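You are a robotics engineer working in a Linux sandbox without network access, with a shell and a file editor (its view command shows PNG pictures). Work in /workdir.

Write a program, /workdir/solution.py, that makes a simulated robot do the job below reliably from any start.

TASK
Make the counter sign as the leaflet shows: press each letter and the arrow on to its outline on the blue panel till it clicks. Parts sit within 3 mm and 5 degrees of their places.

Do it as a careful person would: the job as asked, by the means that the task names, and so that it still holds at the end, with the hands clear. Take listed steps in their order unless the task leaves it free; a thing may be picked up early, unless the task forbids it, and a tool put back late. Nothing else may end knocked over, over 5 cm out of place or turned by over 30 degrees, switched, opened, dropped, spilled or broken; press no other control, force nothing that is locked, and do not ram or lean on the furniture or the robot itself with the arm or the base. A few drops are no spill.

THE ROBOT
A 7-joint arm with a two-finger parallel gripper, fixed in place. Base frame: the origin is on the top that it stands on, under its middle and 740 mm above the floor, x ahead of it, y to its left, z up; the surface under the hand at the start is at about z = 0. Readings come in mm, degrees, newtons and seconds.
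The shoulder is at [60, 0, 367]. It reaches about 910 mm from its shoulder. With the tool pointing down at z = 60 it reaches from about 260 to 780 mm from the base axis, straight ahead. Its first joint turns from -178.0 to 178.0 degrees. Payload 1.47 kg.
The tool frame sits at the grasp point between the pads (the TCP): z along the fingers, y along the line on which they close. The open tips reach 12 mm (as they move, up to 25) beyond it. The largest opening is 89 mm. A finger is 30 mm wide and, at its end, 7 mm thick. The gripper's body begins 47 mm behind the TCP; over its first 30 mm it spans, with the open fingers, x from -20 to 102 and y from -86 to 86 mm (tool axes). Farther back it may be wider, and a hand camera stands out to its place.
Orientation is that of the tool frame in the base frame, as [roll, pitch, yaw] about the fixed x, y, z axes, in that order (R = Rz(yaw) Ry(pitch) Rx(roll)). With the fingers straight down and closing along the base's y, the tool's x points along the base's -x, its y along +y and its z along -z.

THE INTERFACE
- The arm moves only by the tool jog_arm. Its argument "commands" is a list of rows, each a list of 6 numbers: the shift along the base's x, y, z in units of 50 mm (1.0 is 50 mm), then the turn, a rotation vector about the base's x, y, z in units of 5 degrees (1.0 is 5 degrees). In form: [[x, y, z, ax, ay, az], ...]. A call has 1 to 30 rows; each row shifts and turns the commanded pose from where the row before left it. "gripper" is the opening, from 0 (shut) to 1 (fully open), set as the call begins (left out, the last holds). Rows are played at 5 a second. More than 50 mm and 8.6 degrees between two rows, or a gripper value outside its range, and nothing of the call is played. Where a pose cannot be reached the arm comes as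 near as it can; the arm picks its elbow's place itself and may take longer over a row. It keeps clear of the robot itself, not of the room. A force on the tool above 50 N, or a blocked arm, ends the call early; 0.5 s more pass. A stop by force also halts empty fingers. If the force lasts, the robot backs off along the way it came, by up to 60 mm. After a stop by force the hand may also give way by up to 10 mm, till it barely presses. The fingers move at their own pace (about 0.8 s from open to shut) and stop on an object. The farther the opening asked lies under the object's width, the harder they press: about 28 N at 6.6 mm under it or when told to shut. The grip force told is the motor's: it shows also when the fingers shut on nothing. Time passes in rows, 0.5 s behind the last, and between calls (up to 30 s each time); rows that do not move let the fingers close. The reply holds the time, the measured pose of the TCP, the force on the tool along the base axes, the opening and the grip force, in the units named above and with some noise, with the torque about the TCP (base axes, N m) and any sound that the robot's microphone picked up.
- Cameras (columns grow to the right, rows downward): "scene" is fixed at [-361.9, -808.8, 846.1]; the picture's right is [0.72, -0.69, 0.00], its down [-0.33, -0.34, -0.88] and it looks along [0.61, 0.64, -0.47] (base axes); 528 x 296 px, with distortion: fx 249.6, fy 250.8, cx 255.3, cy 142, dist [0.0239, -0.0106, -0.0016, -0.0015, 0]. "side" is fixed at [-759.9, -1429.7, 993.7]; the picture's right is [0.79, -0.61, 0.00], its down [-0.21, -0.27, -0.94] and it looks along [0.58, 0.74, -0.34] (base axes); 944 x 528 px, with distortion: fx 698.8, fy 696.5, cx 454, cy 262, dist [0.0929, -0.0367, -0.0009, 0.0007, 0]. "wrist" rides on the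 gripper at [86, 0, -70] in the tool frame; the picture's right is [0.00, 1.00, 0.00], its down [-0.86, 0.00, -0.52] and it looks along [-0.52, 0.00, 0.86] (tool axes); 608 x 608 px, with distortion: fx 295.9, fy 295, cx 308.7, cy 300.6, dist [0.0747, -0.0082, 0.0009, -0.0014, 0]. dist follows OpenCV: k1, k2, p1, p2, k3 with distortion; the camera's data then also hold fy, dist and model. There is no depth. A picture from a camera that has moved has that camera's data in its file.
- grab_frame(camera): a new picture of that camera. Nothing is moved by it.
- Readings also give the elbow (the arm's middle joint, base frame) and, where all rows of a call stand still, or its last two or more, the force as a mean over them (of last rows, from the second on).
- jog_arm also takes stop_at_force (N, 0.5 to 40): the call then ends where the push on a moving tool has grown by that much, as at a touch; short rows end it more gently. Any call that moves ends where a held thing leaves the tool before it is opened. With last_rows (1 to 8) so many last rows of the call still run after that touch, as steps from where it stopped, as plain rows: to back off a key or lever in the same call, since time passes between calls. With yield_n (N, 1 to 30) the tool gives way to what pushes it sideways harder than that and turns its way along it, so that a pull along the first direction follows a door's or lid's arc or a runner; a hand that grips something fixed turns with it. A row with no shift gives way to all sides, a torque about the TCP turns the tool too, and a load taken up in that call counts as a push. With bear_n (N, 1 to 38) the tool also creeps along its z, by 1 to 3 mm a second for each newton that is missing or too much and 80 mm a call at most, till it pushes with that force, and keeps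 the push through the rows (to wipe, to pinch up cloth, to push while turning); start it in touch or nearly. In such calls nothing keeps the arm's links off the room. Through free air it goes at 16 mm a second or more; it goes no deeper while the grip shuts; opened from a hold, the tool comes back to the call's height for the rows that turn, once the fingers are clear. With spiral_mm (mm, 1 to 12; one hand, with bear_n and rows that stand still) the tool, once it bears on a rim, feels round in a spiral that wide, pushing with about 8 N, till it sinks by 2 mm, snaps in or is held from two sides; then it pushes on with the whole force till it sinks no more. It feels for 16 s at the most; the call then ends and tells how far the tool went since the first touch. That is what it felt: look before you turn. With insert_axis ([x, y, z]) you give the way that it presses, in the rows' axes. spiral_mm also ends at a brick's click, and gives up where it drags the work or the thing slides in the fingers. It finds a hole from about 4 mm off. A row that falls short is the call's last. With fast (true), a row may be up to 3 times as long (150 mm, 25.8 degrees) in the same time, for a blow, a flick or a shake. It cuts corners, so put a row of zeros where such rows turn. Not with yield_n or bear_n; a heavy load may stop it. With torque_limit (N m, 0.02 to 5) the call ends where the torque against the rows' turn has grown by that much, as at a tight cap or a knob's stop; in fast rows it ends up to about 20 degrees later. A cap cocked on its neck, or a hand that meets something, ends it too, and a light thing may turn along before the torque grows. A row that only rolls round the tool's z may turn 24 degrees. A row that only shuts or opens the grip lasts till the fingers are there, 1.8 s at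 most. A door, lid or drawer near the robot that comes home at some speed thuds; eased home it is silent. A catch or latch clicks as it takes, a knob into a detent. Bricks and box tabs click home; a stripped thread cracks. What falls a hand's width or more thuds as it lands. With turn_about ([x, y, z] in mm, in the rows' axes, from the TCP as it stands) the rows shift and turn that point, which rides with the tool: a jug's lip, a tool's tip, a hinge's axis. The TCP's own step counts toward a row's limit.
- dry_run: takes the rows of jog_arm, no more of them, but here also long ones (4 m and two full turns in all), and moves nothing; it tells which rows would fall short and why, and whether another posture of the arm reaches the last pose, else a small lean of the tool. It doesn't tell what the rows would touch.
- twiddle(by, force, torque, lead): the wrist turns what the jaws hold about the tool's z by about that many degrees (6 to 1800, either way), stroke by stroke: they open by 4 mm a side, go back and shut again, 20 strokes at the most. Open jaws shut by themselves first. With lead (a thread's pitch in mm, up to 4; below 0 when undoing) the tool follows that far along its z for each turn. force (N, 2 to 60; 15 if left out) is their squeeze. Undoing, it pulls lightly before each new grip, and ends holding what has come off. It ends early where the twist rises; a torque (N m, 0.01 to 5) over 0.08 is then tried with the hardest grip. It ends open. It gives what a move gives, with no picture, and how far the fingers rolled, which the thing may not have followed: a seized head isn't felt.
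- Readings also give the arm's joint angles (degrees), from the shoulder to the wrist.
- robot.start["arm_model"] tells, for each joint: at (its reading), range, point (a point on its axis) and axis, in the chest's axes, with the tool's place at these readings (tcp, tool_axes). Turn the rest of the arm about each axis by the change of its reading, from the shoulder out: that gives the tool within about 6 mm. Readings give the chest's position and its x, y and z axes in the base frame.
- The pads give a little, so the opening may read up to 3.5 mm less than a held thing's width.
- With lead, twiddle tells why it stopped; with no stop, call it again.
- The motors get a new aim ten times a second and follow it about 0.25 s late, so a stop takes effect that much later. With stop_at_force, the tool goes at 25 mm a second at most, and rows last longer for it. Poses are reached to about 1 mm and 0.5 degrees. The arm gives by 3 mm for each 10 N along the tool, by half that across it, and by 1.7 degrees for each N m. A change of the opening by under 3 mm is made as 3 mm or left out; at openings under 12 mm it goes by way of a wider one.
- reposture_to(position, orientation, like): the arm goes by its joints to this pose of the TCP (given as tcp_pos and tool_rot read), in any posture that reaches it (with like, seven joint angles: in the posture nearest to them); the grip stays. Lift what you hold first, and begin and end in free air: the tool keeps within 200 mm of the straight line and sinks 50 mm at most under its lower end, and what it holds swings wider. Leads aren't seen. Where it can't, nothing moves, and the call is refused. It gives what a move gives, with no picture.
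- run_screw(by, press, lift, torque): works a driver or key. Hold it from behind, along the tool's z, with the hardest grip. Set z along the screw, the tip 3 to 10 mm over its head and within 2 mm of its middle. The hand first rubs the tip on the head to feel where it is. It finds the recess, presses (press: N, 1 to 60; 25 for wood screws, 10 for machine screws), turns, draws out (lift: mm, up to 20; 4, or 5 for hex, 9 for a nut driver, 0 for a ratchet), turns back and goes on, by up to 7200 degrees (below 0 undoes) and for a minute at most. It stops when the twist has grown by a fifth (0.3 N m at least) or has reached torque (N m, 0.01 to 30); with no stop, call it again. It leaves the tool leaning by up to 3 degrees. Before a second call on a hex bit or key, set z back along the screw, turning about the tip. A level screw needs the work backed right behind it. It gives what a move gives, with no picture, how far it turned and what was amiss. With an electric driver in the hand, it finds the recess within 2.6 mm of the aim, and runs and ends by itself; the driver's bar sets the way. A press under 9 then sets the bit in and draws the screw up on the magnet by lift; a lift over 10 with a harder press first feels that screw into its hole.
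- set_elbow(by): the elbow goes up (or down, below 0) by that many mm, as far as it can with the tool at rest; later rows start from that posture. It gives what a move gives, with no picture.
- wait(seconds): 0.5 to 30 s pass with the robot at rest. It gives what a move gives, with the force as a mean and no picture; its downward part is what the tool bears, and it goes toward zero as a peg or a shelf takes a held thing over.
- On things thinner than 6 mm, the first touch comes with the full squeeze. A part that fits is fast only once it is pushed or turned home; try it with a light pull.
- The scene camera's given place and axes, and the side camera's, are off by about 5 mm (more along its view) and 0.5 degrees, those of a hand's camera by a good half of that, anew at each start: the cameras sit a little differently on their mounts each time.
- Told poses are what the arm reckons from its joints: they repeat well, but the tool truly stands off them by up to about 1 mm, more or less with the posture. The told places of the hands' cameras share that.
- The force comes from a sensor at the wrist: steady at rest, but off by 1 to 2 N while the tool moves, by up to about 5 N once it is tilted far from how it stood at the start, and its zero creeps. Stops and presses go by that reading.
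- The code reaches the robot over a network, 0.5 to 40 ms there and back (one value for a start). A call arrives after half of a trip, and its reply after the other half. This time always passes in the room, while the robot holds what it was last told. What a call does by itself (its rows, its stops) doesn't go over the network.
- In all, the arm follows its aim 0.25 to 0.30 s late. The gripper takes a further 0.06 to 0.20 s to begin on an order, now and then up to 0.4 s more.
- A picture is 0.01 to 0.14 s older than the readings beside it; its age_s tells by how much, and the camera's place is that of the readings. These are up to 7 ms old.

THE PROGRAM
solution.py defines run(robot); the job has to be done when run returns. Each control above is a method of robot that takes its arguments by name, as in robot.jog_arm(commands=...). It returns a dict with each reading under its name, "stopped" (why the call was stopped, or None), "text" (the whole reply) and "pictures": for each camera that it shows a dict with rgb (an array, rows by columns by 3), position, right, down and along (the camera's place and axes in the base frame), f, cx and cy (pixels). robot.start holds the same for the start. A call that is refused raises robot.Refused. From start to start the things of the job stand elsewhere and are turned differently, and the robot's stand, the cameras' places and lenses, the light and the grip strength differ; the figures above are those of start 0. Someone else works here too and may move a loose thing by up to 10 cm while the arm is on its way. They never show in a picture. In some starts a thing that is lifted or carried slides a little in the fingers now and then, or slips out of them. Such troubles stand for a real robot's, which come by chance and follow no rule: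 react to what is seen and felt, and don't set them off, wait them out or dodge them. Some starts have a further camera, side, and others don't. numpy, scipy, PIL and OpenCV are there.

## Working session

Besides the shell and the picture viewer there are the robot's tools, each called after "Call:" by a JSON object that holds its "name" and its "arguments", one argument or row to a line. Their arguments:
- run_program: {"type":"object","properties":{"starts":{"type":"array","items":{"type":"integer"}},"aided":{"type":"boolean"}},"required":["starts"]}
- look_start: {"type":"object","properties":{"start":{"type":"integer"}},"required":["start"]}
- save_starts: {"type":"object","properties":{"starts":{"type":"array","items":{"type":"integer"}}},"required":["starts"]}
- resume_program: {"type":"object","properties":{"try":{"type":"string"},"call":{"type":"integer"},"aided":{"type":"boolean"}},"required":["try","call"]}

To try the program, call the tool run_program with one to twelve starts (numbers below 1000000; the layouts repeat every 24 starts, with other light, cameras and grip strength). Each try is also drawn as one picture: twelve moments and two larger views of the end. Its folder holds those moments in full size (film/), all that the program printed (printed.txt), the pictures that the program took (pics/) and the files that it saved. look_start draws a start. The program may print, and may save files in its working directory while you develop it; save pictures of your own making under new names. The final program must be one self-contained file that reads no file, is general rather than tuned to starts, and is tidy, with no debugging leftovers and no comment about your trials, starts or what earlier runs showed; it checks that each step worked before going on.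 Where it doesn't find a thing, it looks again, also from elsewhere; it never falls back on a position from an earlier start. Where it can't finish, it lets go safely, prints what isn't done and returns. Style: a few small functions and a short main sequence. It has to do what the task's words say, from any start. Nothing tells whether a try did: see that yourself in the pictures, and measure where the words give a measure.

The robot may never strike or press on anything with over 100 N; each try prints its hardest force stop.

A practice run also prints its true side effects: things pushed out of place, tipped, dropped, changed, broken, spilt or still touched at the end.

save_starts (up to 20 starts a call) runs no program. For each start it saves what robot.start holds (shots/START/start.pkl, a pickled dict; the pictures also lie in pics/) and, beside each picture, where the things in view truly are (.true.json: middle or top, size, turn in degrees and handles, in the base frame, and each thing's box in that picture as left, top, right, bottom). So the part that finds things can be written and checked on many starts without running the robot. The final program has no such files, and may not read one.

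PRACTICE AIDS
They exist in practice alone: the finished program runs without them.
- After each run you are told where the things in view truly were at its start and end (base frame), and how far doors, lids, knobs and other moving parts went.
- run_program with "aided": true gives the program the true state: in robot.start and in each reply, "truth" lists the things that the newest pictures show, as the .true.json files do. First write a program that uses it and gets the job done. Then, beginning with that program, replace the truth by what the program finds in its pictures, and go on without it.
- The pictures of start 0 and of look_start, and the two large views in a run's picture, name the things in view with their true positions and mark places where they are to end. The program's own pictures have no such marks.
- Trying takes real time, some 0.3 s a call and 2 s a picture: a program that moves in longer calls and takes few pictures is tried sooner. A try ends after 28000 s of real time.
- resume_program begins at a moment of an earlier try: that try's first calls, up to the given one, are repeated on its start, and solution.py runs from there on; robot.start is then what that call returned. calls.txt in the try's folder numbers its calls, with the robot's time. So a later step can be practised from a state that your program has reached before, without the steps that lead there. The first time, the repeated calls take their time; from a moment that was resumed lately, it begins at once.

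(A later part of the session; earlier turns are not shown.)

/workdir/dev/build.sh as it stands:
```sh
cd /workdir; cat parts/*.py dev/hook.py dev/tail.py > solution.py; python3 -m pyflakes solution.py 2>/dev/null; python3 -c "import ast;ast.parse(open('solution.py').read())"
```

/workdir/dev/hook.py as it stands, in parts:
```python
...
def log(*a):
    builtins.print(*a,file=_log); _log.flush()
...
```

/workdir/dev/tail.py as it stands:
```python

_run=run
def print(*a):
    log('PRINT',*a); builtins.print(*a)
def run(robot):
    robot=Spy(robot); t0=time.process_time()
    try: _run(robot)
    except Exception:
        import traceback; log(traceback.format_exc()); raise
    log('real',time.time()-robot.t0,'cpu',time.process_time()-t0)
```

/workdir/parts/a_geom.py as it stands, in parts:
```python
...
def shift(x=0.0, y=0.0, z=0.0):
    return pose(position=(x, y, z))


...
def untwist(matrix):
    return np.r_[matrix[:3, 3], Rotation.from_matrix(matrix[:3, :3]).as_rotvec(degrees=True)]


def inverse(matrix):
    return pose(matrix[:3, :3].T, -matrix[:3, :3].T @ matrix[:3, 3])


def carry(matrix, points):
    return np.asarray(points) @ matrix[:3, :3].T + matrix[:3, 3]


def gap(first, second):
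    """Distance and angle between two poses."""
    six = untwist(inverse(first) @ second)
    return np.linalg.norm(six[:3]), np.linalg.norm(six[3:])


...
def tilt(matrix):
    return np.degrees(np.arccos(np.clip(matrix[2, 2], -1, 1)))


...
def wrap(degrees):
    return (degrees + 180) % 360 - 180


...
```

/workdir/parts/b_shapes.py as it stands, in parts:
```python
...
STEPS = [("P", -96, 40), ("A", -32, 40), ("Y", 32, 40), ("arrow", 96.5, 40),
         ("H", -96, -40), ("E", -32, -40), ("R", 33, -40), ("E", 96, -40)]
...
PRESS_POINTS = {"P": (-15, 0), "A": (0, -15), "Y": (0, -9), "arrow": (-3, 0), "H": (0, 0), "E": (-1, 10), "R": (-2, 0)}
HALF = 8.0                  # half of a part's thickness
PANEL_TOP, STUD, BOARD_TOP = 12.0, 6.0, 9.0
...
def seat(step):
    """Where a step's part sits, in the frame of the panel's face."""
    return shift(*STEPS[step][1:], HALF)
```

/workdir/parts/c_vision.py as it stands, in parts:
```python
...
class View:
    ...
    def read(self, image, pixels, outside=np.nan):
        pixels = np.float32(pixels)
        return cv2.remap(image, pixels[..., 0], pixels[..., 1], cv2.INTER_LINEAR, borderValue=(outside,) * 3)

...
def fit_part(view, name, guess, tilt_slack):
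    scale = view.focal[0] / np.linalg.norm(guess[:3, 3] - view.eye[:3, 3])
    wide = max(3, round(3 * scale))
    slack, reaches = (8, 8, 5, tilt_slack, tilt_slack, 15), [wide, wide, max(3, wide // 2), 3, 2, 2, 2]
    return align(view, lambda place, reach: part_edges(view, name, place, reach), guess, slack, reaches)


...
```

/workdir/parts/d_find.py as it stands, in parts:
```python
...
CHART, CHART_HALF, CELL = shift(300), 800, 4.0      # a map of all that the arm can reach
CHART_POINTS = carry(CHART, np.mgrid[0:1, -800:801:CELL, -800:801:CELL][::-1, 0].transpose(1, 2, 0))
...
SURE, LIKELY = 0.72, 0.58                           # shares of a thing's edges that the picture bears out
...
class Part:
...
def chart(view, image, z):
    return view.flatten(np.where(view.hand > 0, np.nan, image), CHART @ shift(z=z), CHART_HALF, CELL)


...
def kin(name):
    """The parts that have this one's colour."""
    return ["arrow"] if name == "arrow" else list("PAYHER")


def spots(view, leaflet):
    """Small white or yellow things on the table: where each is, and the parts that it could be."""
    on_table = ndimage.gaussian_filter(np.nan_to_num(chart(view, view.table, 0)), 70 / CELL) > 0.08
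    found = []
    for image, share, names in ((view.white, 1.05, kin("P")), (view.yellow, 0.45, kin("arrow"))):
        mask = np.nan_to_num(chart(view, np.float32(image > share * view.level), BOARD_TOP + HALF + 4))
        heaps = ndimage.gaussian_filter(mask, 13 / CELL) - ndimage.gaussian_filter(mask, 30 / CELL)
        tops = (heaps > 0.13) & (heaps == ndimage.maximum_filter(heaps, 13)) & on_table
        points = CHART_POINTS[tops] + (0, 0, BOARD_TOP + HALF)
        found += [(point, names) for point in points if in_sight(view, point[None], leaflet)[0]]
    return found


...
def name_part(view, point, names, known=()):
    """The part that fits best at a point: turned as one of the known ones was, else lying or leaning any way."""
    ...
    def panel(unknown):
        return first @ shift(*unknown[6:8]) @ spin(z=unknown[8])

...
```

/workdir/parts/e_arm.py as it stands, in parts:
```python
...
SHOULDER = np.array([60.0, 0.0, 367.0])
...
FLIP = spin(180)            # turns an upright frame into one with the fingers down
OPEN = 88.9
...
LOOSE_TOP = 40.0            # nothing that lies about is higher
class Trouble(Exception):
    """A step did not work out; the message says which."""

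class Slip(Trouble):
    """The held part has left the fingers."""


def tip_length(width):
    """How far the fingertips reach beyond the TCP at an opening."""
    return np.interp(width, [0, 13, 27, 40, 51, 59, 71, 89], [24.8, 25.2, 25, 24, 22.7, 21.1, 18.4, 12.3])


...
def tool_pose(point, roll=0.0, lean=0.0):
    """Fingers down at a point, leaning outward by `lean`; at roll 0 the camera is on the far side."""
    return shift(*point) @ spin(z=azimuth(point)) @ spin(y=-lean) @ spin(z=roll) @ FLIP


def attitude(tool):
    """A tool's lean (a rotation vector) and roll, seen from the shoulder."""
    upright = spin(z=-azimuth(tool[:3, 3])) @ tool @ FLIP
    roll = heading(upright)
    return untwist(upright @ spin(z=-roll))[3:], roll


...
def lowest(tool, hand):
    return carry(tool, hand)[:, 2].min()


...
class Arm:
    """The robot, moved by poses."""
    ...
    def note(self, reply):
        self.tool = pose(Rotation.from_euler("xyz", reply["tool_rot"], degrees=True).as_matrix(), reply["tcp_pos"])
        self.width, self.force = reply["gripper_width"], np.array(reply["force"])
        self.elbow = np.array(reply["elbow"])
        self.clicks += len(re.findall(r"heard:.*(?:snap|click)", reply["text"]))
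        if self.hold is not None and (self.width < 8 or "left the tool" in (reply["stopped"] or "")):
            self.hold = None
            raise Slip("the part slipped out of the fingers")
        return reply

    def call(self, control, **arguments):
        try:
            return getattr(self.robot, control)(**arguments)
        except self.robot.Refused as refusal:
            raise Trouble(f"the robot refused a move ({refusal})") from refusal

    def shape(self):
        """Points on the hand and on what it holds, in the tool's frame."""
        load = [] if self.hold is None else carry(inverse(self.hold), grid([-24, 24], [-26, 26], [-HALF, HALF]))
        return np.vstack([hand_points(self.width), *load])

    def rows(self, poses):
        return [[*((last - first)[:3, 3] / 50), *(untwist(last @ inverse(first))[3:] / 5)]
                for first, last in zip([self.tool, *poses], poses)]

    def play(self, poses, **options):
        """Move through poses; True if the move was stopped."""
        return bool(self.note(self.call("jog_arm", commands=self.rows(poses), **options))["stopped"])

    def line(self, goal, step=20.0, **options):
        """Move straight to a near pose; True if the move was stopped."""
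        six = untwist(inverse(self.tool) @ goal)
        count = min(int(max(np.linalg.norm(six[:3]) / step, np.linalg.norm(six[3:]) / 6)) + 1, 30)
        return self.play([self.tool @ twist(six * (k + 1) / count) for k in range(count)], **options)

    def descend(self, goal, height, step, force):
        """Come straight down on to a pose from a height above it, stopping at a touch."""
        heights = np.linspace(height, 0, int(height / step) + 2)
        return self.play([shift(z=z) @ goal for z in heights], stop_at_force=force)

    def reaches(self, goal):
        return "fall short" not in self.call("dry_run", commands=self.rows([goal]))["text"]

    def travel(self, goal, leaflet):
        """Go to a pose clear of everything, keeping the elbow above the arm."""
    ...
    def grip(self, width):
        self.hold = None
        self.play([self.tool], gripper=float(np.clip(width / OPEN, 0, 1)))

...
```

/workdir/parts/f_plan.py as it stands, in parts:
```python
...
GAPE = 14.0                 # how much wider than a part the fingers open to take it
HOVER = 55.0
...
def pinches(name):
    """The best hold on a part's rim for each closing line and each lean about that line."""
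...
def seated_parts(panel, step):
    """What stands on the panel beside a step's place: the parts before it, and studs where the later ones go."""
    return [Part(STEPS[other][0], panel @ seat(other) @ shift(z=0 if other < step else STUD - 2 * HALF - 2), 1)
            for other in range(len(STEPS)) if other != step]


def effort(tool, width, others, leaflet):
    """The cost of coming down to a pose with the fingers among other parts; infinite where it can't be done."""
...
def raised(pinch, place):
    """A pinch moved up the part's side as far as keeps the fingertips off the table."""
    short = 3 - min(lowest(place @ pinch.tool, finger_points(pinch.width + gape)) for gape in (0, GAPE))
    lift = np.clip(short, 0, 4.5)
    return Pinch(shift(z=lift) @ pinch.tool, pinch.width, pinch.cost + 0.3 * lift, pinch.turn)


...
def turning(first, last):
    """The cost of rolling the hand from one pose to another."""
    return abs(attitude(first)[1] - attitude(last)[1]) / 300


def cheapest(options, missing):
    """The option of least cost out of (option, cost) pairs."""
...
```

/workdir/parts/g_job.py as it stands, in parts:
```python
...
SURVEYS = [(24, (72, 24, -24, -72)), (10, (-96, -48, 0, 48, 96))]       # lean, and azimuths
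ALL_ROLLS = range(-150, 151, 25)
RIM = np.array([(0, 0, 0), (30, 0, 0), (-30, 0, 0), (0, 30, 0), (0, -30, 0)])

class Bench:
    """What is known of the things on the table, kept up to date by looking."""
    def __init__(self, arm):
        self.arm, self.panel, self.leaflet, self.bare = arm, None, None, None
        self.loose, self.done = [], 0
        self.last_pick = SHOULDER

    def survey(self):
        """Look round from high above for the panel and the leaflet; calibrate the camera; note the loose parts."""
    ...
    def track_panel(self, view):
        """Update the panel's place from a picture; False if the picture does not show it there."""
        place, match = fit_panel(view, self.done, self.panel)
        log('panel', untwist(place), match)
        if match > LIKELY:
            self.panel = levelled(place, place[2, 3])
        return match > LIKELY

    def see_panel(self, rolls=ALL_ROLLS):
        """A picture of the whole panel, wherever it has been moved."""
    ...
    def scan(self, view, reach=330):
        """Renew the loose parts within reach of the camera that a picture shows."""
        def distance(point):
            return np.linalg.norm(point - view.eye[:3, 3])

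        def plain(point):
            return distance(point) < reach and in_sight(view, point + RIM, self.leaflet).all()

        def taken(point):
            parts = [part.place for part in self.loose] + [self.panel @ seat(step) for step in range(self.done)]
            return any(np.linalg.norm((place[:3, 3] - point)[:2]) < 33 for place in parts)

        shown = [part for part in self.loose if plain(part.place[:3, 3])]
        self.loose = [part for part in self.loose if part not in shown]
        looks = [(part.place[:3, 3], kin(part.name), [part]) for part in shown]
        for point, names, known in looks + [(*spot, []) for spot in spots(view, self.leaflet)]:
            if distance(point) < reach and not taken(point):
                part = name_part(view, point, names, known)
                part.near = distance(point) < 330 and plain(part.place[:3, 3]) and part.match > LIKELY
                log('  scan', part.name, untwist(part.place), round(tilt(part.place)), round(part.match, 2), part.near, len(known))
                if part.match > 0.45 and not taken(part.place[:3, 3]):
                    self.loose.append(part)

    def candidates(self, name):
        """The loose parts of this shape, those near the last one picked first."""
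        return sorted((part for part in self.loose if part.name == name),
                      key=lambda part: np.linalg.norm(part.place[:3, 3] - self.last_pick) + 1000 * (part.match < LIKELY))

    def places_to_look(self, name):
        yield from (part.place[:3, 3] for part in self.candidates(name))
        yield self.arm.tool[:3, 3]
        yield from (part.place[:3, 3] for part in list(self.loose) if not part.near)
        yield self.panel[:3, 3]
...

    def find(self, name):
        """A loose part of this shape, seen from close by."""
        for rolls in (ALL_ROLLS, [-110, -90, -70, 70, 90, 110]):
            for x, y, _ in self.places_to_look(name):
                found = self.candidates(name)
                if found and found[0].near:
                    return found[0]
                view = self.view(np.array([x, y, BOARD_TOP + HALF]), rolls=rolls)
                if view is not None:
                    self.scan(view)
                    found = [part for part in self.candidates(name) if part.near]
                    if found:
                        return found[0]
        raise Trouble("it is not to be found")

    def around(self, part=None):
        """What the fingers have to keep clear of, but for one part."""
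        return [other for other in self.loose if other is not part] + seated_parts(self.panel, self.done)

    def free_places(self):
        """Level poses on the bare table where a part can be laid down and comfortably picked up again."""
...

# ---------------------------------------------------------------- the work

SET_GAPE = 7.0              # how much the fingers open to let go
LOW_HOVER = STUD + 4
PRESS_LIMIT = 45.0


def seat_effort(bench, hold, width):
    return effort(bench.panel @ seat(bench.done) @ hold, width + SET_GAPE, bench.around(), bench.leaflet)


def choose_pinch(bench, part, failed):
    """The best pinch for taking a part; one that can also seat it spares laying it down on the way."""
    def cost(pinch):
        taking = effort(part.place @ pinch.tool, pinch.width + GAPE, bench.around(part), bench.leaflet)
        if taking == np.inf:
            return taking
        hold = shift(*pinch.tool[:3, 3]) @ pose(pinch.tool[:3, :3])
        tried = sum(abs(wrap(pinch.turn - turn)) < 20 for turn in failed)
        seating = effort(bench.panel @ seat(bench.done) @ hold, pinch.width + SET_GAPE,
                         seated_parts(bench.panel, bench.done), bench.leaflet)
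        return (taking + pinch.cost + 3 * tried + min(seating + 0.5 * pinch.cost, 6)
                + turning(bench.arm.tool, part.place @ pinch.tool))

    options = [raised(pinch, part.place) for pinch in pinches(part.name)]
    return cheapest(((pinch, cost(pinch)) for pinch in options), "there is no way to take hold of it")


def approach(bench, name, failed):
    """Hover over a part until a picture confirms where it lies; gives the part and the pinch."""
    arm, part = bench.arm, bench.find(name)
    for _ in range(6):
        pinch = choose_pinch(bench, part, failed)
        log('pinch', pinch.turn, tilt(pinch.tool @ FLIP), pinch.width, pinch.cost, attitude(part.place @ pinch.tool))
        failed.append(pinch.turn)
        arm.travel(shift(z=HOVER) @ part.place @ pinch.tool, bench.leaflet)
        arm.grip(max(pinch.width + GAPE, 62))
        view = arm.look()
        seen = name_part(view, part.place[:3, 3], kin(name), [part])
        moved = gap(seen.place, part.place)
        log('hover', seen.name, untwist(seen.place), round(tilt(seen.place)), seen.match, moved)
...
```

```bash
cd /workdir && python3 - <<'E'
def sub(path,a,b,cnt=1):
    s=open(path).read(); assert a in s,(path,a); open(path,'w').write(s.replace(a,b,cnt))
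e='parts/e_arm.py'
sub(e,'''

class Slip(Trouble):
    """The held part has left the fingers."""
''','')
sub(e,'raise Slip(','raise Trouble(')
d='parts/d_find.py'
sub(d,'''def spots(view, leaflet):
    """Small white or yellow things on the table: where each is, and the parts that it could be."""
    on_table = ndimage.gaussian_filter(np.nan_to_num(chart(view, view.table, 0)), 70 / CELL) > 0.08
''','''def spots(view, panel, leaflet):
    """Small white or yellow things on the table: where each is, and the parts that it could be."""
    on_table = ndimage.gaussian_filter(np.nan_to_num(chart(view, view.table, 0)), 70 / CELL) > 0.08
    on_table |= np.linalg.norm(CHART_POINTS - panel[:3, 3], axis=2) < 350
''')
g='parts/g_job.py'
s=open(g).read()
s=s.replace("spots(view, self.leaflet)","spots(view, self.panel, self.leaflet)")
s=s.replace("last_pick","focus").replace("        self.focus = SHOULDER\n","        self.focus = SHOULDER       # where a part was last taken or let go\n").replace("those near the last one picked first","those near the last place of work first")
s=s.replace('''    def candidates(self, name):''','''    def inspect(self, point, rolls=ALL_ROLLS):
        """Look from close by at the table round a point."""
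        view = self.view(np.array([*point[:2], BOARD_TOP + HALF]), rolls=rolls)
        if view is not None:
            self.scan(view)

    def candidates(self, name):''')
a=s.index("        for rolls in (ALL_ROLLS, [-110"); b=s.index('        raise Trouble("it is not to be found")')
s=s[:a]+'''        found = [part for part in self.candidates(name)[:1] if part.near]
        looks = ((point, rolls) for rolls in (ALL_ROLLS, SIDE_ROLLS) for point in self.places_to_look(name))
        while not found:
            look = next(looks, None)
            if look is None:
                raise Trouble("it is not to be found")
            self.inspect(*look)
            found = [part for part in self.candidates(name) if part.near]
        return found[0]
'''+s[b+len('        raise Trouble("it is not to be found")\n'):]
s=s.replace("ALL_ROLLS = range(-150, 151, 25)\n","ALL_ROLLS, SIDE_ROLLS = range(-150, 151, 25), (-110, -90, -70, 70, 90, 110)\n")
a=s.index("# ---------------------------------------------------------------- the work")
s=s[:a]+'''# ---------------------------------------------------------------- the work

SET_GAPE = 7.0              # how much the fingers open to let go
LOW_HOVER = STUD + 4
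GIVE = np.array([0.15, 0.15, 0.3])      # of the arm, in mm a newton


def choose_pinch(bench, part, tried):
    """The best pinch for taking a part; one that can also seat it spares laying it down on the way."""
    beside_part, beside_seat = bench.around(part), seated_parts(bench.panel, bench.done)

    def cost(pinch):
        taking = effort(part.place @ pinch.tool, pinch.width + GAPE, beside_part, bench.leaflet)
        if taking == np.inf:
            return taking
        seating = effort(bench.seat() @ pinch.tool, pinch.width + SET_GAPE, beside_seat, bench.leaflet)
        repeats = sum(abs(wrap(pinch.turn - turn)) < 20 for turn in tried)
        return (taking + pinch.cost + min(seating + 0.5 * pinch.cost, 6) + 3 * repeats
                + turning(bench.arm.tool, part.place @ pinch.tool))

    options = [raised(pinch, part.place) for pinch in pinches(part.name)]
    return cheapest(((pinch, cost(pinch)) for pinch in options), "there is no way to take hold of it")


def approach(bench, name, tried):
    """Hover over a part until a picture confirms where it lies; gives the part and the pinch."""
    arm, part = bench.arm, bench.find(name)
    for _ in range(6):
        pinch = choose_pinch(bench, part, tried)
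        log('pinch', pinch.turn, tilt(pinch.tool @ FLIP), pinch.width, pinch.cost, attitude(part.place @ pinch.tool))
        tried.append(pinch.turn)
        arm.travel(shift(z=HOVER) @ part.place @ pinch.tool, bench.leaflet)
        arm.grip(max(pinch.width + GAPE, 62))
        seen = name_part(arm.look(), part.place[:3, 3], kin(name), [part])
        distance, angle = gap(seen.place, part.place)
        log('hover', seen.name, untwist(seen.place), round(tilt(seen.place)), seen.match, distance, angle)
        if seen.name == name and seen.match > LIKELY and distance < 10:
            part.place, pinch = seen.place, raised(pinch, seen.place)
            if angle < 8 and effort(part.place @ pinch.tool, pinch.width + GAPE, bench.around(part), bench.leaflet) < 30:
                return part, pinch
        else:
            part.near = False
            bench.inspect(part.place[:3, 3])
            part = bench.find(name)
        tried.pop()
    raise Trouble("it does not stay where it is seen")


def pick(bench, name, tried):
    """Take a part of this shape and lift it; `tried` collects the turns of the pinches used."""
    arm = bench.arm
    part, pinch = approach(bench, name, tried)
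    grasp = part.place @ pinch.tool
    if not arm.reaches(grasp):
        raise Trouble("it is out of reach")
    arm.line(shift(z=30) @ grasp, gripper=(pinch.width + GAPE) / OPEN)
    arm.grip(pinch.width + GAPE)
    arm.descend(grasp, 27, 4, 5)
    log('grasp off', untwist(inverse(grasp) @ arm.tool))
    if gap(arm.tool, grasp)[0] > 3:
        raise Trouble("the fingers met something beside it")
    arm.grip(0)
    log('width', arm.width, pinch.width)
    if abs(arm.width - pinch.width) > 7 or arm.width < 8:
        arm.grip(arm.width + GAPE)
        raise Trouble("the fingers did not close on it")
    arm.hold, bench.focus = pinch.tool, part.place[:3, 3]
    bench.loose.remove(part)
    arm.line(shift(z=HOVER) @ arm.tool, 14)


def measure_hold(arm, view, name):
    """See how the part sits in the fingers now."""
    expected = Part(name, arm.tool @ inverse(arm.hold), 1)
    place, match = fit_part(view, name, expected.place, 6)
    if match < SURE:
        part = name_part(view, expected.place[:3, 3], [name], [expected])
        place, match = max((place, match + 0.05), (part.place, part.match), key=lambda fit: fit[1])
    log('held', untwist(inverse(expected.place) @ place), match)
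    if match < 0.5:
        raise Trouble("it is not seen in the fingers")
    arm.hold = inverse(place) @ arm.tool


def line_up(bench, name):
    """Bring the held part just over its studs, by pictures that show both."""
    arm, height = bench.arm, 40
    for _ in range(8):
        goal = bench.seat() @ arm.hold
        if effort(goal, arm.width + SET_GAPE, bench.around(), bench.leaflet) == np.inf:
            raise Trouble("it cannot be seated as it is held")
        arm.travel(shift(z=height) @ goal, bench.leaflet)
        view = arm.look()
        measure_hold(arm, view, name)
        if not bench.track_panel(view):
            arm.line(shift(z=40 - height) @ arm.tool)
            bench.see_panel()
        distance, angle = gap(goal, bench.seat() @ arm.hold)
        log('lineup', height, distance, angle)
        if height == LOW_HOVER and distance < 2 and angle < 2:
            return
        height = LOW_HOVER if distance < 7 and angle < 7 else 40
    raise Trouble("it could not be lined up with its outline")


def set_on_studs(bench, name):
    """Lower the held part on to its studs, feeling for them if need be, and let go."""
    arm = bench.arm
    line_up(bench, name)
    goal = bench.seat() @ arm.hold
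    arm.line(shift(z=LOW_HOVER - 1) @ goal)
    arm.descend(shift(z=-1.5) @ goal, LOW_HOVER, 1.5, 8)
    log('set', untwist(inverse(bench.seat()) @ arm.tool @ inverse(arm.hold)))
    if (arm.tool - goal)[2, 3] > STUD - 2.3:
        arm.play(3 * [arm.tool], bear_n=9, spiral_mm=3, insert_axis=[0, 0, -1])
        log('spiral', untwist(inverse(bench.seat()) @ arm.tool @ inverse(arm.hold)))
    if (arm.tool - goal)[2, 3] > STUD - 2.3:
        raise Trouble("it did not go on to its studs")
    arm.grip(arm.width + SET_GAPE)
    arm.line(shift(z=HOVER) @ arm.tool)


def on_seat(bench, view, step):
    """Whether a picture shows a step's part on its outline."""
    place, match = fit_part(view, STEPS[step][0], bench.panel @ seat(step), 3)
    x, y, z, _, _, turn = untwist(inverse(bench.panel @ seat(step)) @ place)
    log('offset', step, untwist(inverse(bench.panel @ seat(step)) @ place), match)
    return match > 0.45 and np.hypot(x, y) < 3 and z < 5 and abs(turn) < 5


def press(bench, name):
    """Press the part with the shut fingertips, harder and harder and straight down, till it clicks."""
    arm, clicks = bench.arm, bench.arm.clicks
    point = carry(bench.seat(), [*PRESS_POINTS[name], HALF])
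    tools = [tool_pose(point, roll, lean) @ shift(z=-tip_length(0)) for roll in range(-160, 161, 10) for lean in (-12, 0, 12)]
    touch = cheapest(((tool, effort(tool, 0, [], bench.leaflet) + tilt(tool @ FLIP) / 4 + turning(arm.tool, tool))
                      for tool in tools), "there is no way to press it")
    arm.grip(0)
    arm.travel(shift(z=25) @ touch, bench.leaflet)
    arm.descend(shift(z=-1) @ touch, 22, 3, 5)
    log('touch', untwist(inverse(touch) @ arm.tool))
    for _ in range(20):
        if arm.clicks > clicks or abs((arm.tool - touch)[2, 3]) > 5:
            break
        step = GIVE * (*arm.force[:2], -np.clip(45 - arm.force[2], 2.5, 8))
        if arm.play([shift(*step * share) @ arm.tool for share in (0.5, 1)]):
            break
    log('pressed', untwist(inverse(touch) @ arm.tool), arm.force, arm.clicks - clicks)
    arm.line(shift(z=HOVER + 10) @ arm.tool)


def press_home(bench, name, clicks):
    """See that the part is on its outline, and press it unless more than `clicks` have been heard."""
    for _ in range(3):
        bench.arm.grip(OPEN)
        view = bench.arm.look()
        if not bench.track_panel(view):
            view = bench.see_panel()
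        if not on_seat(bench, view, bench.done):
            raise Trouble("it does not sit on its studs")
        if bench.arm.clicks == clicks:
            press(bench, name)
        if bench.arm.clicks > clicks:
            return
    raise Trouble("it did not click")


def lay_down(bench, name):
    """Lay the held part on a free patch of the table."""
    arm = bench.arm
    place = cheapest(((place, effort(place @ arm.hold, arm.width + SET_GAPE, bench.around(), bench.leaflet)
                       + gap(arm.tool, place @ arm.hold)[0] / 300 + turning(arm.tool, place @ arm.hold))
                      for place in bench.free_places()), "there is no room to lay it down")
    arm.travel(shift(z=HOVER) @ place @ arm.hold, bench.leaflet)
    arm.descend(shift(z=-4) @ place @ arm.hold, HOVER, 4, 4)
    arm.grip(arm.width + SET_GAPE)
    bench.loose.append(Part(name, place, 1))


def recover(bench, name):
    """After trouble: lay down what the hand holds, lift it clear, and see how things lie beneath it."""
    arm = bench.arm
    for tries_left in (3, 2, 1, 0):
        try:
            if arm.hold is not None and tries_left <= 1:
                arm.line(shift(z=-lowest(arm.tool, arm.shape())) @ arm.tool, 4, stop_at_force=4)
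                arm.grip(arm.width + SET_GAPE)
            arm.line(shift(z=max(0, LOOSE_TOP + 15 - lowest(arm.tool, arm.shape()))) @ arm.tool)
            if arm.hold is None:
                bench.focus = arm.tool[:3, 3]
                return bench.inspect(bench.focus)
            lay_down(bench, name)
        except Trouble as trouble:
            print(f"{name}: {trouble}")


def fit_step(bench, name):
    """Get the next part home, trying again after any trouble."""
    tried = []
    for _ in range(8):
        try:
            pick(bench, name, tried)
            clicks = bench.arm.clicks
            set_on_studs(bench, name)
            return press_home(bench, name, clicks)
        except Trouble as trouble:
            print(f"{name}: {trouble}")
            recover(bench, name)
    raise Trouble(f"{name} could not be fitted")


def run(robot):
    bench = Bench(Arm(robot))
    try:
        bench.survey()
        for name, _, _ in STEPS:
            fit_step(bench, name)
            bench.done += 1
        view = bench.see_panel()
        missing = [STEPS[step][0] for step in range(len(STEPS)) if not on_seat(bench, view, step)]
        print(f"Not seen in place: {', '.join(missing)}" if missing else "The sign is made: all parts have clicked home.")
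    except Trouble as trouble:
        print(f"Stopped: {trouble}. Not done: {', '.join(name for name, _, _ in STEPS[bench.done:]) or 'the last look'}")
'''
s=s.replace('''    def around(self, part=None):''','''    def seat(self):
        """Where the next part is to sit."""
        return self.panel @ seat(self.done)

    def around(self, part=None):''')
open(g,'w').write(s)
E
sh dev/build.sh; nproc; free -g | head -2
```

```text
2
               total        used        free      shared  buff/cache   available
Mem:               3           0           3           0           0           3
```

```bash
cd /workdir && python3 - <<'E'
def sub(path,a,b,cnt=1):
    s=open(path).read(); assert a in s,(path,a); open(path,'w').write(s.replace(a,b,cnt))
sub('parts/e_arm.py','''        return [[*((last - first)[:3, 3] / 50), *(untwist(last @ inverse(first))[3:] / 5)]
                for first, last in zip([self.tool, *poses], poses)]''','''        return np.round([[*((last - first)[:3, 3] / 50), *(untwist(last @ inverse(first))[3:] / 5)]
                         for first, last in zip([self.tool, *poses], poses)], 5).tolist()''')
E
sh dev/build.sh
```

```text
(no output)
```

Call:
{"name": "run_program", "arguments": {
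  "starts": [49,50,51,52,53,54],
  "aided": true
}}

```text
start 49: the program ran to its end; ended at 382 s after 275 calls; force stops 0; side effects: none; picture: runs/011_start49/film.png
truly, at the start (base frame, mm): blue sign panel middle [451.0, -67.0, 9.0], turned 137.0 degrees; letter p middle [629.0, -223.0, 17.0], turned -140.0 degrees; letter a middle [556.0, -281.0, 17.0], turned 133.0 degrees; letter y middle [239.0, 11.0, 17.0], turned 69.0 degrees; sign arrow middle [222.0, 235.0, 17.0], turned -141.0 degrees; letter h middle [705.0, -247.0, 17.0], turned 130.0 degrees; letter e middle [670.0, -344.0, 17.0], turned -140.0 degrees; letter r middle [189.0, 70.0, 17.0], turned 131.0 degrees; letter e middle [270.0, 160.0, 17.0], turned 78.0 degrees; counter sign leaflet middle [314.0, -313.0, 133.0], turned 134.0 degrees
truly, at the end (base frame, mm): blue sign panel middle [450.0, -69.0, 9.0], turned 137.0 degrees; letter p middle [494.0, -163.0, 20.0], turned 137.0 degrees; letter a middle [447.0, -120.0, 20.0], turned 138.0 degrees; letter y middle [400.0, -76.0, 20.0], turned 137.0 degrees; sign arrow middle [352.0, -33.0, 20.0], turned 137.0 degrees; letter h middle [548.0, -104.0, 20.0], turned -43.0 degrees; letter e middle [501.0, -61.0, 20.0], turned 138.0 degrees; letter r middle [453.0, -17.0, 20.0], turned 137.0 degrees; letter e middle [407.0, 26.0, 20.0], turned 137.0 degrees; counter sign leaflet middle [314.0, -313.0, 133.0], turned 134.0 degrees; left letter board middle [618.0, -275.0, 5.0], turned 140.0 degrees; right letter board middle [227.0, 125.0, 5.0], turned 140.0 degrees
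The sign is made: all parts have clicked home.

start 50: the program ran to its end; ended at 431 s after 312 calls; force stops 0; side effects: none; picture: runs/011_start50/film.png
truly, at the start (base frame, mm): blue sign panel middle [504.0, -73.0, 9.0], turned 66.0 degrees; letter p middle [708.0, -209.0, 17.0], turned 92.0 degrees; letter a middle [629.0, -263.0, 17.0], turned 28.0 degrees; letter y middle [242.0, 19.0, 17.0], turned 123.0 degrees; sign arrow middle [256.0, 211.0, 17.0], turned 32.0 degrees; letter h middle [745.0, -327.0, 17.0], turned -92.0 degrees; letter e middle [670.0, -415.0, 17.0], turned -176.0 degrees; letter r middle [190.0, 92.0, 17.0], turned 133.0 degrees; letter e middle [306.0, 70.0, 17.0], turned -65.0 degrees; right letter board middle [253.0, 95.0, 5.0], turned 138.0 degrees
truly, at the end (base frame, mm): blue sign panel middle [504.0, -73.0, 9.0], turned 66.0 degrees; letter p middle [428.0, -144.0, 20.0], turned 66.0 degrees; letter a middle [454.0, -86.0, 20.0], turned 66.0 degrees; letter y middle [480.0, -27.0, 20.0], turned 65.0 degrees; sign arrow middle [507.0, 32.0, 20.0], turned 66.0 degrees; letter h middle [501.0, -177.0, 20.0], turned -114.0 degrees; letter e middle [527.0, -118.0, 20.0], turned 66.0 degrees; letter r middle [554.0, -59.0, 20.0], turned 66.0 degrees; letter e middle [580.0, -1.0, 20.0], turned 66.0 degrees; left letter board middle [661.0, -293.0, 5.0], turned 135.0 degrees; counter sign leaflet middle [284.0, -324.0, 133.0], turned 133.0 degrees; right letter board middle [253.0, 95.0, 5.0], turned 138.0 degrees
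truly, parts that move: brown spares carton left bottom flap turns from 90 (shut) to 0 (open) degrees: 0 at the start, 0 to 0 on the way, 0 at the end; brown spares carton back bottom flap turns from 90 (shut) to 0 (open) degrees: 0 at the start, 0 to 0 on the way, 0 at the end; brown spares carton front bottom flap turns from 90 (shut) to 0 (open) degrees: 0 at the start, 0 to 0 on the way, 0 at the end
Y: the part slipped out of the fingers
The sign is made: all parts have clicked home.

start 51: the program ran to its end; ended at 354 s after 260 calls; force stops 0; side effects: none; picture: runs/011_start51/film.png
truly, at the start (base frame, mm): blue sign panel middle [583.0, -85.0, 9.0], turned 34.0 degrees; letter p middle [728.0, -225.0, 17.0], turned 137.0 degrees; letter a middle [658.0, -304.0, 17.0], turned -62.0 degrees; letter y middle [335.0, -14.0, 17.0], turned 74.0 degrees; sign arrow middle [360.0, 168.0, 17.0], turned 114.0 degrees; letter h middle [806.0, -347.0, 15.0], turned 152.0 degrees; letter e middle [735.0, -385.0, 17.0], turned 158.0 degrees; letter r middle [286.0, 69.0, 17.0], turned 92.0 degrees; letter e middle [432.0, 108.0, 17.0], turned -38.0 degrees; counter sign leaflet middle [351.0, -284.0, 133.0], turned 129.0 degrees; left letter board middle [721.0, -287.0, 5.0], turned 129.0 degrees
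truly, at the end (base frame, mm): blue sign panel middle [583.0, -85.0, 9.0], turned 34.0 degrees; letter p middle [481.0, -106.0, 20.0], turned 34.0 degrees; letter a middle [534.0, -70.0, 20.0], turned 34.0 degrees; letter y middle [587.0, -34.0, 20.0], turned 35.0 degrees; sign arrow middle [640.0, 2.0, 20.0], turned 34.0 degrees; letter h middle [806.0, -347.0, 15.0], turned 152.0 degrees; letter e middle [735.0, -385.0, 17.0], turned 158.0 degrees; letter r middle [286.0, 69.0, 17.0], turned 92.0 degrees; letter e middle [432.0, 108.0, 17.0], turned -38.0 degrees; right letter board middle [338.0, 78.0, 5.0], turned 133.0 degrees; left letter board middle [721.0, -287.0, 5.0], turned 129.0 degrees; counter sign leaflet middle [351.0, -284.0, 133.0], turned 129.0 degrees
truly, parts that move: brown spares carton left bottom flap turns from 90 (shut) to 0 (open) degrees: 0 at the start, 0 to 0 on the way, 0 at the end; brown spares carton back bottom flap turns from 90 (shut) to 0 (open) degrees: 0 at the start, 0 to 0 on the way, 0 at the end; brown spares carton front bottom flap turns from 90 (shut) to 0 (open) degrees: 0 at the start, 0 to 0 on the way, 0 at the end
Y: it cannot be seated as it is held
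Y: it cannot be seated as it is held
Y: it cannot be seated as it is held
Y: the part slipped out of the fingers
Y: it cannot be seated as it is held
Y: it cannot be seated as it is held
H: there is no way to take hold of it
H: there is no way to take hold of it
H: there is no way to take hold of it
H: there is no way to take hold of it
H: there is no way to take hold of it
H: there is no way to take hold of it
H: there is no way to take hold of it
H: there is no way to take hold of it
Stopped: H could not be fitted. Not done: H, E, R, E

start 52: the program ran to its end; ended at 515 s after 370 calls; force stops 0; side effects: none; picture: runs/011_start52/film.png
truly, at the start (base frame, mm): blue sign panel middle [482.0, -151.0, 9.0], turned 47.0 degrees; letter p middle [661.0, -302.0, 17.0], turned 143.0 degrees; letter a middle [599.0, -364.0, 17.0], turned 128.0 degrees; letter y middle [293.0, -78.0, 17.0], turned 63.0 degrees; sign arrow middle [234.0, 115.0, 15.0], turned -127.0 degrees; letter h middle [733.0, -359.0, 17.0], turned -116.0 degrees; letter e middle [653.0, -460.0, 17.0], turned 154.0 degrees; letter r middle [211.0, -24.0, 17.0], turned -79.0 degrees; letter e middle [372.0, 18.0, 17.0], turned -101.0 degrees; counter sign leaflet middle [258.0, -326.0, 133.0], turned 136.0 degrees; right letter board middle [274.0, 1.0, 5.0], turned 144.0 degrees
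truly, at the end (base frame, mm): blue sign panel middle [482.0, -151.0, 9.0], turned 47.0 degrees; letter p middle [387.0, -194.0, 20.0], turned 47.0 degrees; letter a middle [431.0, -147.0, 20.0], turned 47.0 degrees; letter y middle [474.0, -100.0, 20.0], turned 47.0 degrees; sign arrow middle [518.0, -53.0, 20.0], turned 47.0 degrees; letter h middle [446.0, -248.0, 20.0], turned 47.0 degrees; letter e middle [577.0, -108.0, 20.0], turned 47.0 degrees; letter r middle [534.0, -154.0, 20.0], turned 47.0 degrees; letter e middle [489.0, -201.0, 20.0], turned 47.0 degrees; counter sign leaflet middle [258.0, -326.0, 133.0], turned 136.0 degrees; right letter board middle [280.0, 2.0, 5.0], turned 145.0 degrees; left letter board middle [661.0, -364.0, 5.0], turned 135.0 degrees
truly, parts that move: brown spares carton left bottom flap turns from 90 (shut) to 0 (open) degrees: 0 at the start, 0 to 0 on the way, 0 at the end; brown spares carton back bottom flap turns from 90 (shut) to 0 (open) degrees: 0 at the start, 0 to 0 on the way, 0 at the end; brown spares carton front bottom flap turns from 90 (shut) to 0 (open) degrees: 0 at the start, 0 to 0 on the way, 0 at the end
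arrow: it cannot be seated as it is held
H: it cannot be seated as it is held
R: the fingers did not close on it
R: the part slipped out of the fingers
R: the fingers met something beside it
The sign is made: all parts have clicked home.

start 53: the program ran to its end; ended at 529 s after 375 calls; force stops 0; side effects: none; picture: runs/011_start53/film.png
truly, at the start (base frame, mm): blue sign panel middle [364.0, -321.0, 9.0], turned 179.0 degrees; letter p middle [335.0, -508.0, 17.0], turned 65.0 degrees; letter a middle [226.0, -536.0, 17.0], turned 39.0 degrees; letter y middle [333.0, -104.0, 17.0], turned -66.0 degrees; sign arrow middle [396.0, 30.0, 17.0], turned -138.0 degrees; letter h middle [396.0, -611.0, 17.0], turned -100.0 degrees; letter e middle [232.0, -639.0, 17.0], turned -98.0 degrees; letter r middle [318.0, 17.0, 17.0], turned -34.0 degrees; letter e middle [410.0, -42.0, 14.0], turned -95.0 degrees; right letter board middle [310.0, -25.0, 5.0], turned 90.0 degrees
truly, at the end (base frame, mm): blue sign panel middle [364.0, -321.0, 9.0], turned 179.0 degrees; letter p middle [460.0, -362.0, 20.0], turned 180.0 degrees; letter a middle [396.0, -362.0, 20.0], turned 180.0 degrees; letter y middle [332.0, -361.0, 20.0], turned 180.0 degrees; sign arrow middle [267.0, -361.0, 20.0], turned -180.0 degrees; letter h middle [461.0, -282.0, 20.0], turned 179.0 degrees; letter e middle [397.0, -282.0, 20.0], turned 180.0 degrees; letter r middle [332.0, -281.0, 20.0], turned 179.0 degrees; letter e middle [269.0, -281.0, 20.0], turned 179.0 degrees; left letter board middle [310.0, -575.0, 5.0], turned 90.0 degrees; counter sign leaflet middle [47.0, -374.0, 133.0], turned 90.0 degrees; right letter board middle [310.0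, -25.0, 5.0], turned 90.0 degrees
E: it cannot be seated as it is held
E: it cannot be seated as it is held
E: it cannot be seated as it is held
E: it cannot be seated as it is held
E: it cannot be seated as it is held
The sign is made: all parts have clicked home.

start 54: the program ran to its end; ended at 774 s after 488 calls; force stops 1, the hardest at 50 N; side effects: none; picture: runs/011_start54/film.png
truly, at the start (base frame, mm): blue sign panel middle [372.0, 46.0, 9.0], turned -33.0 degrees; letter p middle [563.0, 148.0, 17.0], turned 126.0 degrees; letter a middle [634.0, 101.0, 17.0], turned 159.0 degrees; letter y middle [267.0, -235.0, 17.0], turned 147.0 degrees; sign arrow middle [102.0, -205.0, 14.0], turned -45.0 degrees; letter h middle [546.0, 269.0, 16.0], turned 155.0 degrees; letter e middle [640.0, 302.0, 17.0], turned 152.0 degrees; letter r middle [144.0, -255.0, 14.0], turned -146.0 degrees; letter e middle [312.0, -174.0, 17.0], turned -148.0 degrees; counter sign leaflet middle [577.0, -193.0, 133.0], turned -140.0 degrees; right letter board middle [234.0, -207.0, 5.0], turned -142.0 degrees
truly, at the end (base frame, mm): blue sign panel middle [371.0, 46.0, 9.0], turned -33.0 degrees; letter p middle [313.0, 132.0, 20.0], turned -33.0 degrees; letter a middle [367.0, 97.0, 20.0], turned -33.0 degrees; letter y middle [420.0, 62.0, 20.0], turned -33.0 degrees; sign arrow middle [474.0, 26.0, 20.0], turned -33.0 degrees; letter h middle [269.0, 65.0, 20.0], turned 147.0 degrees; letter e middle [640.0, 302.0, 17.0], turned 152.0 degrees; letter r middle [144.0, -255.0, 14.0], turned -146.0 degrees; letter e middle [325.0, 28.0, 25.0], turned -34.0 degrees; right letter board middle [234.0, -207.0, 5.0], turned -142.0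 degrees; counter sign leaflet middle [577.0, -193.0, 133.0], turned -140.0 degrees; left letter board middle [612.0, 202.0, 5.0], turned -135.0 degrees
P: the part slipped out of the fingers
arrow: a pose is out of reach
H: the arm was stopped on its way
E: the part slipped out of the fingers
E: it did not go on to its studs
E: it does not sit on its studs
E: it did not go on to its studs
E: it does not sit on its studs
E: it does not sit on its studs
E: it does not sit on its studs
E: it does not sit on its studs
Stopped: E could not be fitted. Not done: E, R, E
```

```bash
cd /workdir; for s in 51 53; do echo == $s; grep -v "^  \[" runs/011_start$s/log.txt | grep -E "^(pinch|hover|held|PRINT|set|spiral|lineup|real)" | cut -c1-150 | sed 's/np.float64//g; s/array//g' | awk '/^hover (Y|E|H)/{p=1} p' | head -62; done
```

```text
== 51
hover Y [335.38 -13.39  16.14  -0.25   0.2   73.69] 0 0.8362711835468782 0.6331566856986083 0.3325585330334153
PRINT Y: it cannot be seated as it is held
pinch 300 0.0 40.537941790505606 0.7964576838079316 (([-0.16,  0.15, -0.  ]), (13.155700579290915))
hover Y [524.49 129.03   7.17  -0.06   0.38  89.75] 0 0.8637217880814472 0.3654803914360033 0.13499245987378702
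PRINT Y: it cannot be seated as it is held
pinch 240 8.537736462515939e-07 40.53794179050561 0.8126035283393815 (([-0.15,  0.14, -0.  ]), (-45.215594253630215))
hover Y [524.54 128.62   7.19  -0.01   0.23  90.72] 0 0.8619837844530642 0.4262490704739634 0.21113108261186747
PRINT Y: it cannot be seated as it is held
PRINT Y: the part slipped out of the fingers
pinch 180 0.0 52.0 0.020574367622550042 (([0.1 , 0.01, 0.  ]), (-98.09264809325573))
hover Y [530.36 125.57   7.53   0.08  -0.14  96.85] 0 0.8767135203746785 3.033410588213379 0.1041340759883848
PRINT Y: it cannot be seated as it is held
pinch 0 0.0 52.0 0.2677107450573407 (([0.07, 0.01, 0.  ]), (104.79588831421547))
hover Y [524.94 126.98   7.16  -0.13   0.04 119.87] 0 0.8721199594537248 0.6462842864479195 0.32540060385027014
PRINT Y: it cannot be seated as it is held
pinch 60 0.0 40.53794179050561 0.8210721885750932 (([-0.08,  0.09, -0.  ]), (133.9725576977726))
hover Y [525.32 128.04   7.12  -0.3    0.11  89.67] 0 0.8945796179502884 0.9295190363448379 0.25401553798235615
held [ 0.8  -0.72 -0.29  0.24  0.44 -0.16] 0.7542033890837179
lineup 40 1.538075508616681 0.5274230302165346
held [-0.11 -0.16  0.09 -0.04 -0.13 -0.05] 0.7644204621748414
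lineup 10.0 0.35716054822457716 0.14493507523347665
set [-0.69 -0.53  0.06 -0.4   0.07 -0.35]
pinch 270 0.0 47.0 0.3101092946514451 (([ 0.2 , -0.11, -0.  ]), (-5.093384790697996))
hover arrow [359.96 169.07  15.53   1.81   0.99 113.84] 2 0.8325747313056421 3.234629252098864 1.7677981498377349
held [ 1.44  0.75  0.92 -0.85  0.9   0.58] 0.8235011117250858
lineup 40 1.7159381212665439 1.3480077447006902
held [-0.31 -0.03 -0.2  -0.19 -0.03  0.13] 0.7584115933430599
lineup 10.0 0.258996523391035 0.23831028325329776
set [ 0.25  0.27  2.65  0.15 -0.43 -0.09]
PRINT H: there is no way to take hold of it
PRINT H: there is no way to take hold of it
PRINT H: there is no way to take hold of it
PRINT H: there is no way to take hold of it
PRINT H: there is no way to take hold of it
PRINT H: there is no way to take hold of it
PRINT H: there is no way to take hold of it
PRINT H: there is no way to take hold of it
PRINT Stopped: H could not be fitted. Not done: H, E, R, E
real 479.84764075279236 cpu 68.801990658
== 53
hover Y [ 332.   -103.56   15.88   -0.35   -0.03  -66.32] 0 0.8669415510609991 0.5723361154396157 0.21639409857438327
held [ 0.42 -2.11  0.96 -0.38  0.15 -0.21] 0.7437531184725813
lineup 40 2.218045376475979 0.416264212410864
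held [ 0.33 -0.29 -0.2   0.09 -0.01  0.08] 0.7459451678860846
lineup 10.0 0.28385638706441274 0.1078737155768264
set [-0.45  0.13  3.38 -0.3  -0.22  0.  ]
pinch 90 0.0 47.0 0.3101092946514451 (([-0.02, -0.16,  0.  ]), (-53.52297809395502))
hover arrow [ 395.71   30.72   17.31   -0.56    0.82 -138.06] 1 0.8360097893929852 0.6051556494454317 0.9440647147991004
held [ 0.2  -1.75 -1.05 -0.07 -0.47 -0.63] 0.7946008405258412
lineup 40 2.053572208553982 0.7336044273224838
held [-0.02  0.07  0.32 -0.07  0.25  0.01] 0.7440333924829373
lineup 10.0 0.1613806387080374 0.2602153042165571
set [-0.35 -0.57  3.17 -0.05  0.28 -0.11]
pinch 90 0.0 42.00000000000001 0.003758597982443921 (([ 0.16, -0.64, -0.  ]), (51.08881320555923))
hover H [ 395.68 -609.78   17.12    0.09    0.25 -100.34] 0 0.8656736920202297 0.6743301446307831 0.9173692120720784
held [ 0.   -0.92 -0.68 -0.36 -0.38  0.04] 0.7225296541862261
lineup 40 1.6580962834397568 0.5253636686819888
held [ 0.24 -0.43 -0.41  0.02 -0.24  0.12] 0.7358327911029702
lineup 10.0 0.17523320726847214 0.25776243561883583
set [-0.06 -0.32  0.16 -0.34  0.28  0.  ]
pinch 0 0.0 52.0 0.0037585979824439307 (([-0.25, -0.02, -0.  ]), (-22.769301228903444))
hover E [ 231.96 -637.62   16.96    0.      0.05  -97.68] 0 0.842311405850889 1.0640385326572415 0.2501814650374566
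PRINT E: it cannot be seated as it is held
pinch 90 0.0 38.00000000000001 0.7867176080414361 (([ 0.15,  0.06, -0.  ]), (65.0417607847394))
hover E [ 587.54 -351.98    7.99   -0.17    0.11  -60.23] 0 0.9025991486493374 0.49458338930106244 0.32510626931058584
held [ 0.11 -1.96  0.07 -0.12  0.48 -0.64] 0.8319204780293377
lineup 40 1.581334479213662 0.8299727060418984
PRINT E: it cannot be seated as it is held
pinch 180 0.0 52.00000000000001 0.01998626584173139 (([-0.17,  0.17,  0.  ]), (52.14116978925657))
hover E [ 460.96 -160.99    8.12   -0.36    0.1  -149.92] 0 0.8841447458151774 0.2095111783997788 0.2378623998925678
held [ 1.66 -0.83 -0.4   0.38 -1.06 -0.26] 0.7587928462457494
lineup 40 1.8474920896874891 1.149807748509328
held [ 0.12 -0.27 -0.03 -0.11  0.13  0.04] 0.7939526320265733
lineup 10.0 0.31306525201581836 0.17533877838409756
set [-0.16  1.04  3.76 -0.23  0.28 -0.19]
spiral [ 1.    0.05 -0.11 -0.62 -0.43  0.82]
pinch 90 0.0 41.90339440814232 0.17105114435724703 (([ 0.01,  0.42, -0.  ]), (50.57738588269033))
hover R [317.42  18.59  17.44   0.05   0.44 -33.84] 0 0.8912712118993033 0.2350704736681153 0.21344053961619405
held [ 0.03 -2.16 -0.28 -0.07 -0.53  0.19] 0.7578950399254151
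lineup 40 1.9160170986904415 0.568067240646102
held [ 0.33 -0.16 -0.14 -0.02 -0.01  0.02] 0.7487483211454676
lineup 10.0 0.24008426348541784 0.02741310440526259
set [ 0.2   0.22  1.89  0.21 -0.14 -0.05]
pinch 90 12.000000000000018 38.0 0.7651906656022109 (([0.34, 3.54, 0.  ]), (1.5924000850166726))
hover E [409.08 -40.88  14.25 -11.52  12.17 -94.22] 15 0.9284696858993153 0.9955362699761874 0.9077594223129404
PRINT E: it cannot be seated as it is held
pinch 180 0.0 52.00000000000001 0.0037585979824439246 (([-0.18,  0.15,  0.  ]), (102.72063595255074))
hover E [491.74 -95.69   7.73  -0.33   0.1  -89.89] 0 0.8847550869863835 0.7639941537566657 0.2003206853513093
PRINT E: it cannot be seated as it is held
pinch 0 0.0 52.0 0.09424707450362187 (([-0.03,  0.17, -0.  ]), (-107.51906069536778))
hover E [ 491.28  -95.53    7.77   -0.05    0.09 -119.99] 0 0.8701042350663294 0.6929404754941207 0.11828063079606305
PRINT E: it cannot be seated as it is held
pinch 36 8.537736462515939e-07 64.40472329461123 2.135049112737795 (([ 0.03,  0.16, -0.  ]), (-11.614698092193507))
hover E [492.49 -96.09   7.88  -0.05   0.26 -60.12] 0 0.9436672358120158 0.33159635350630456 0.10903143174336494
held [-0.02 -1.32 -0.19 -0.27 -0.01  0.41] 0.8118251677185023
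lineup 40 0.9610460911874548 0.4961050017365156
held [-0.01 -0.4   0.44 -0.01  0.06 -0.03] 0.9152463537996436
lineup 10.0 0.1725213176703644 0.06761069037435292
set [-0.41  0.08  1.1   0.2  -0.1   0.23]
PRINT The sign is made: all parts have clicked home.
real 687.3540780544281 cpu 64.816411966
```

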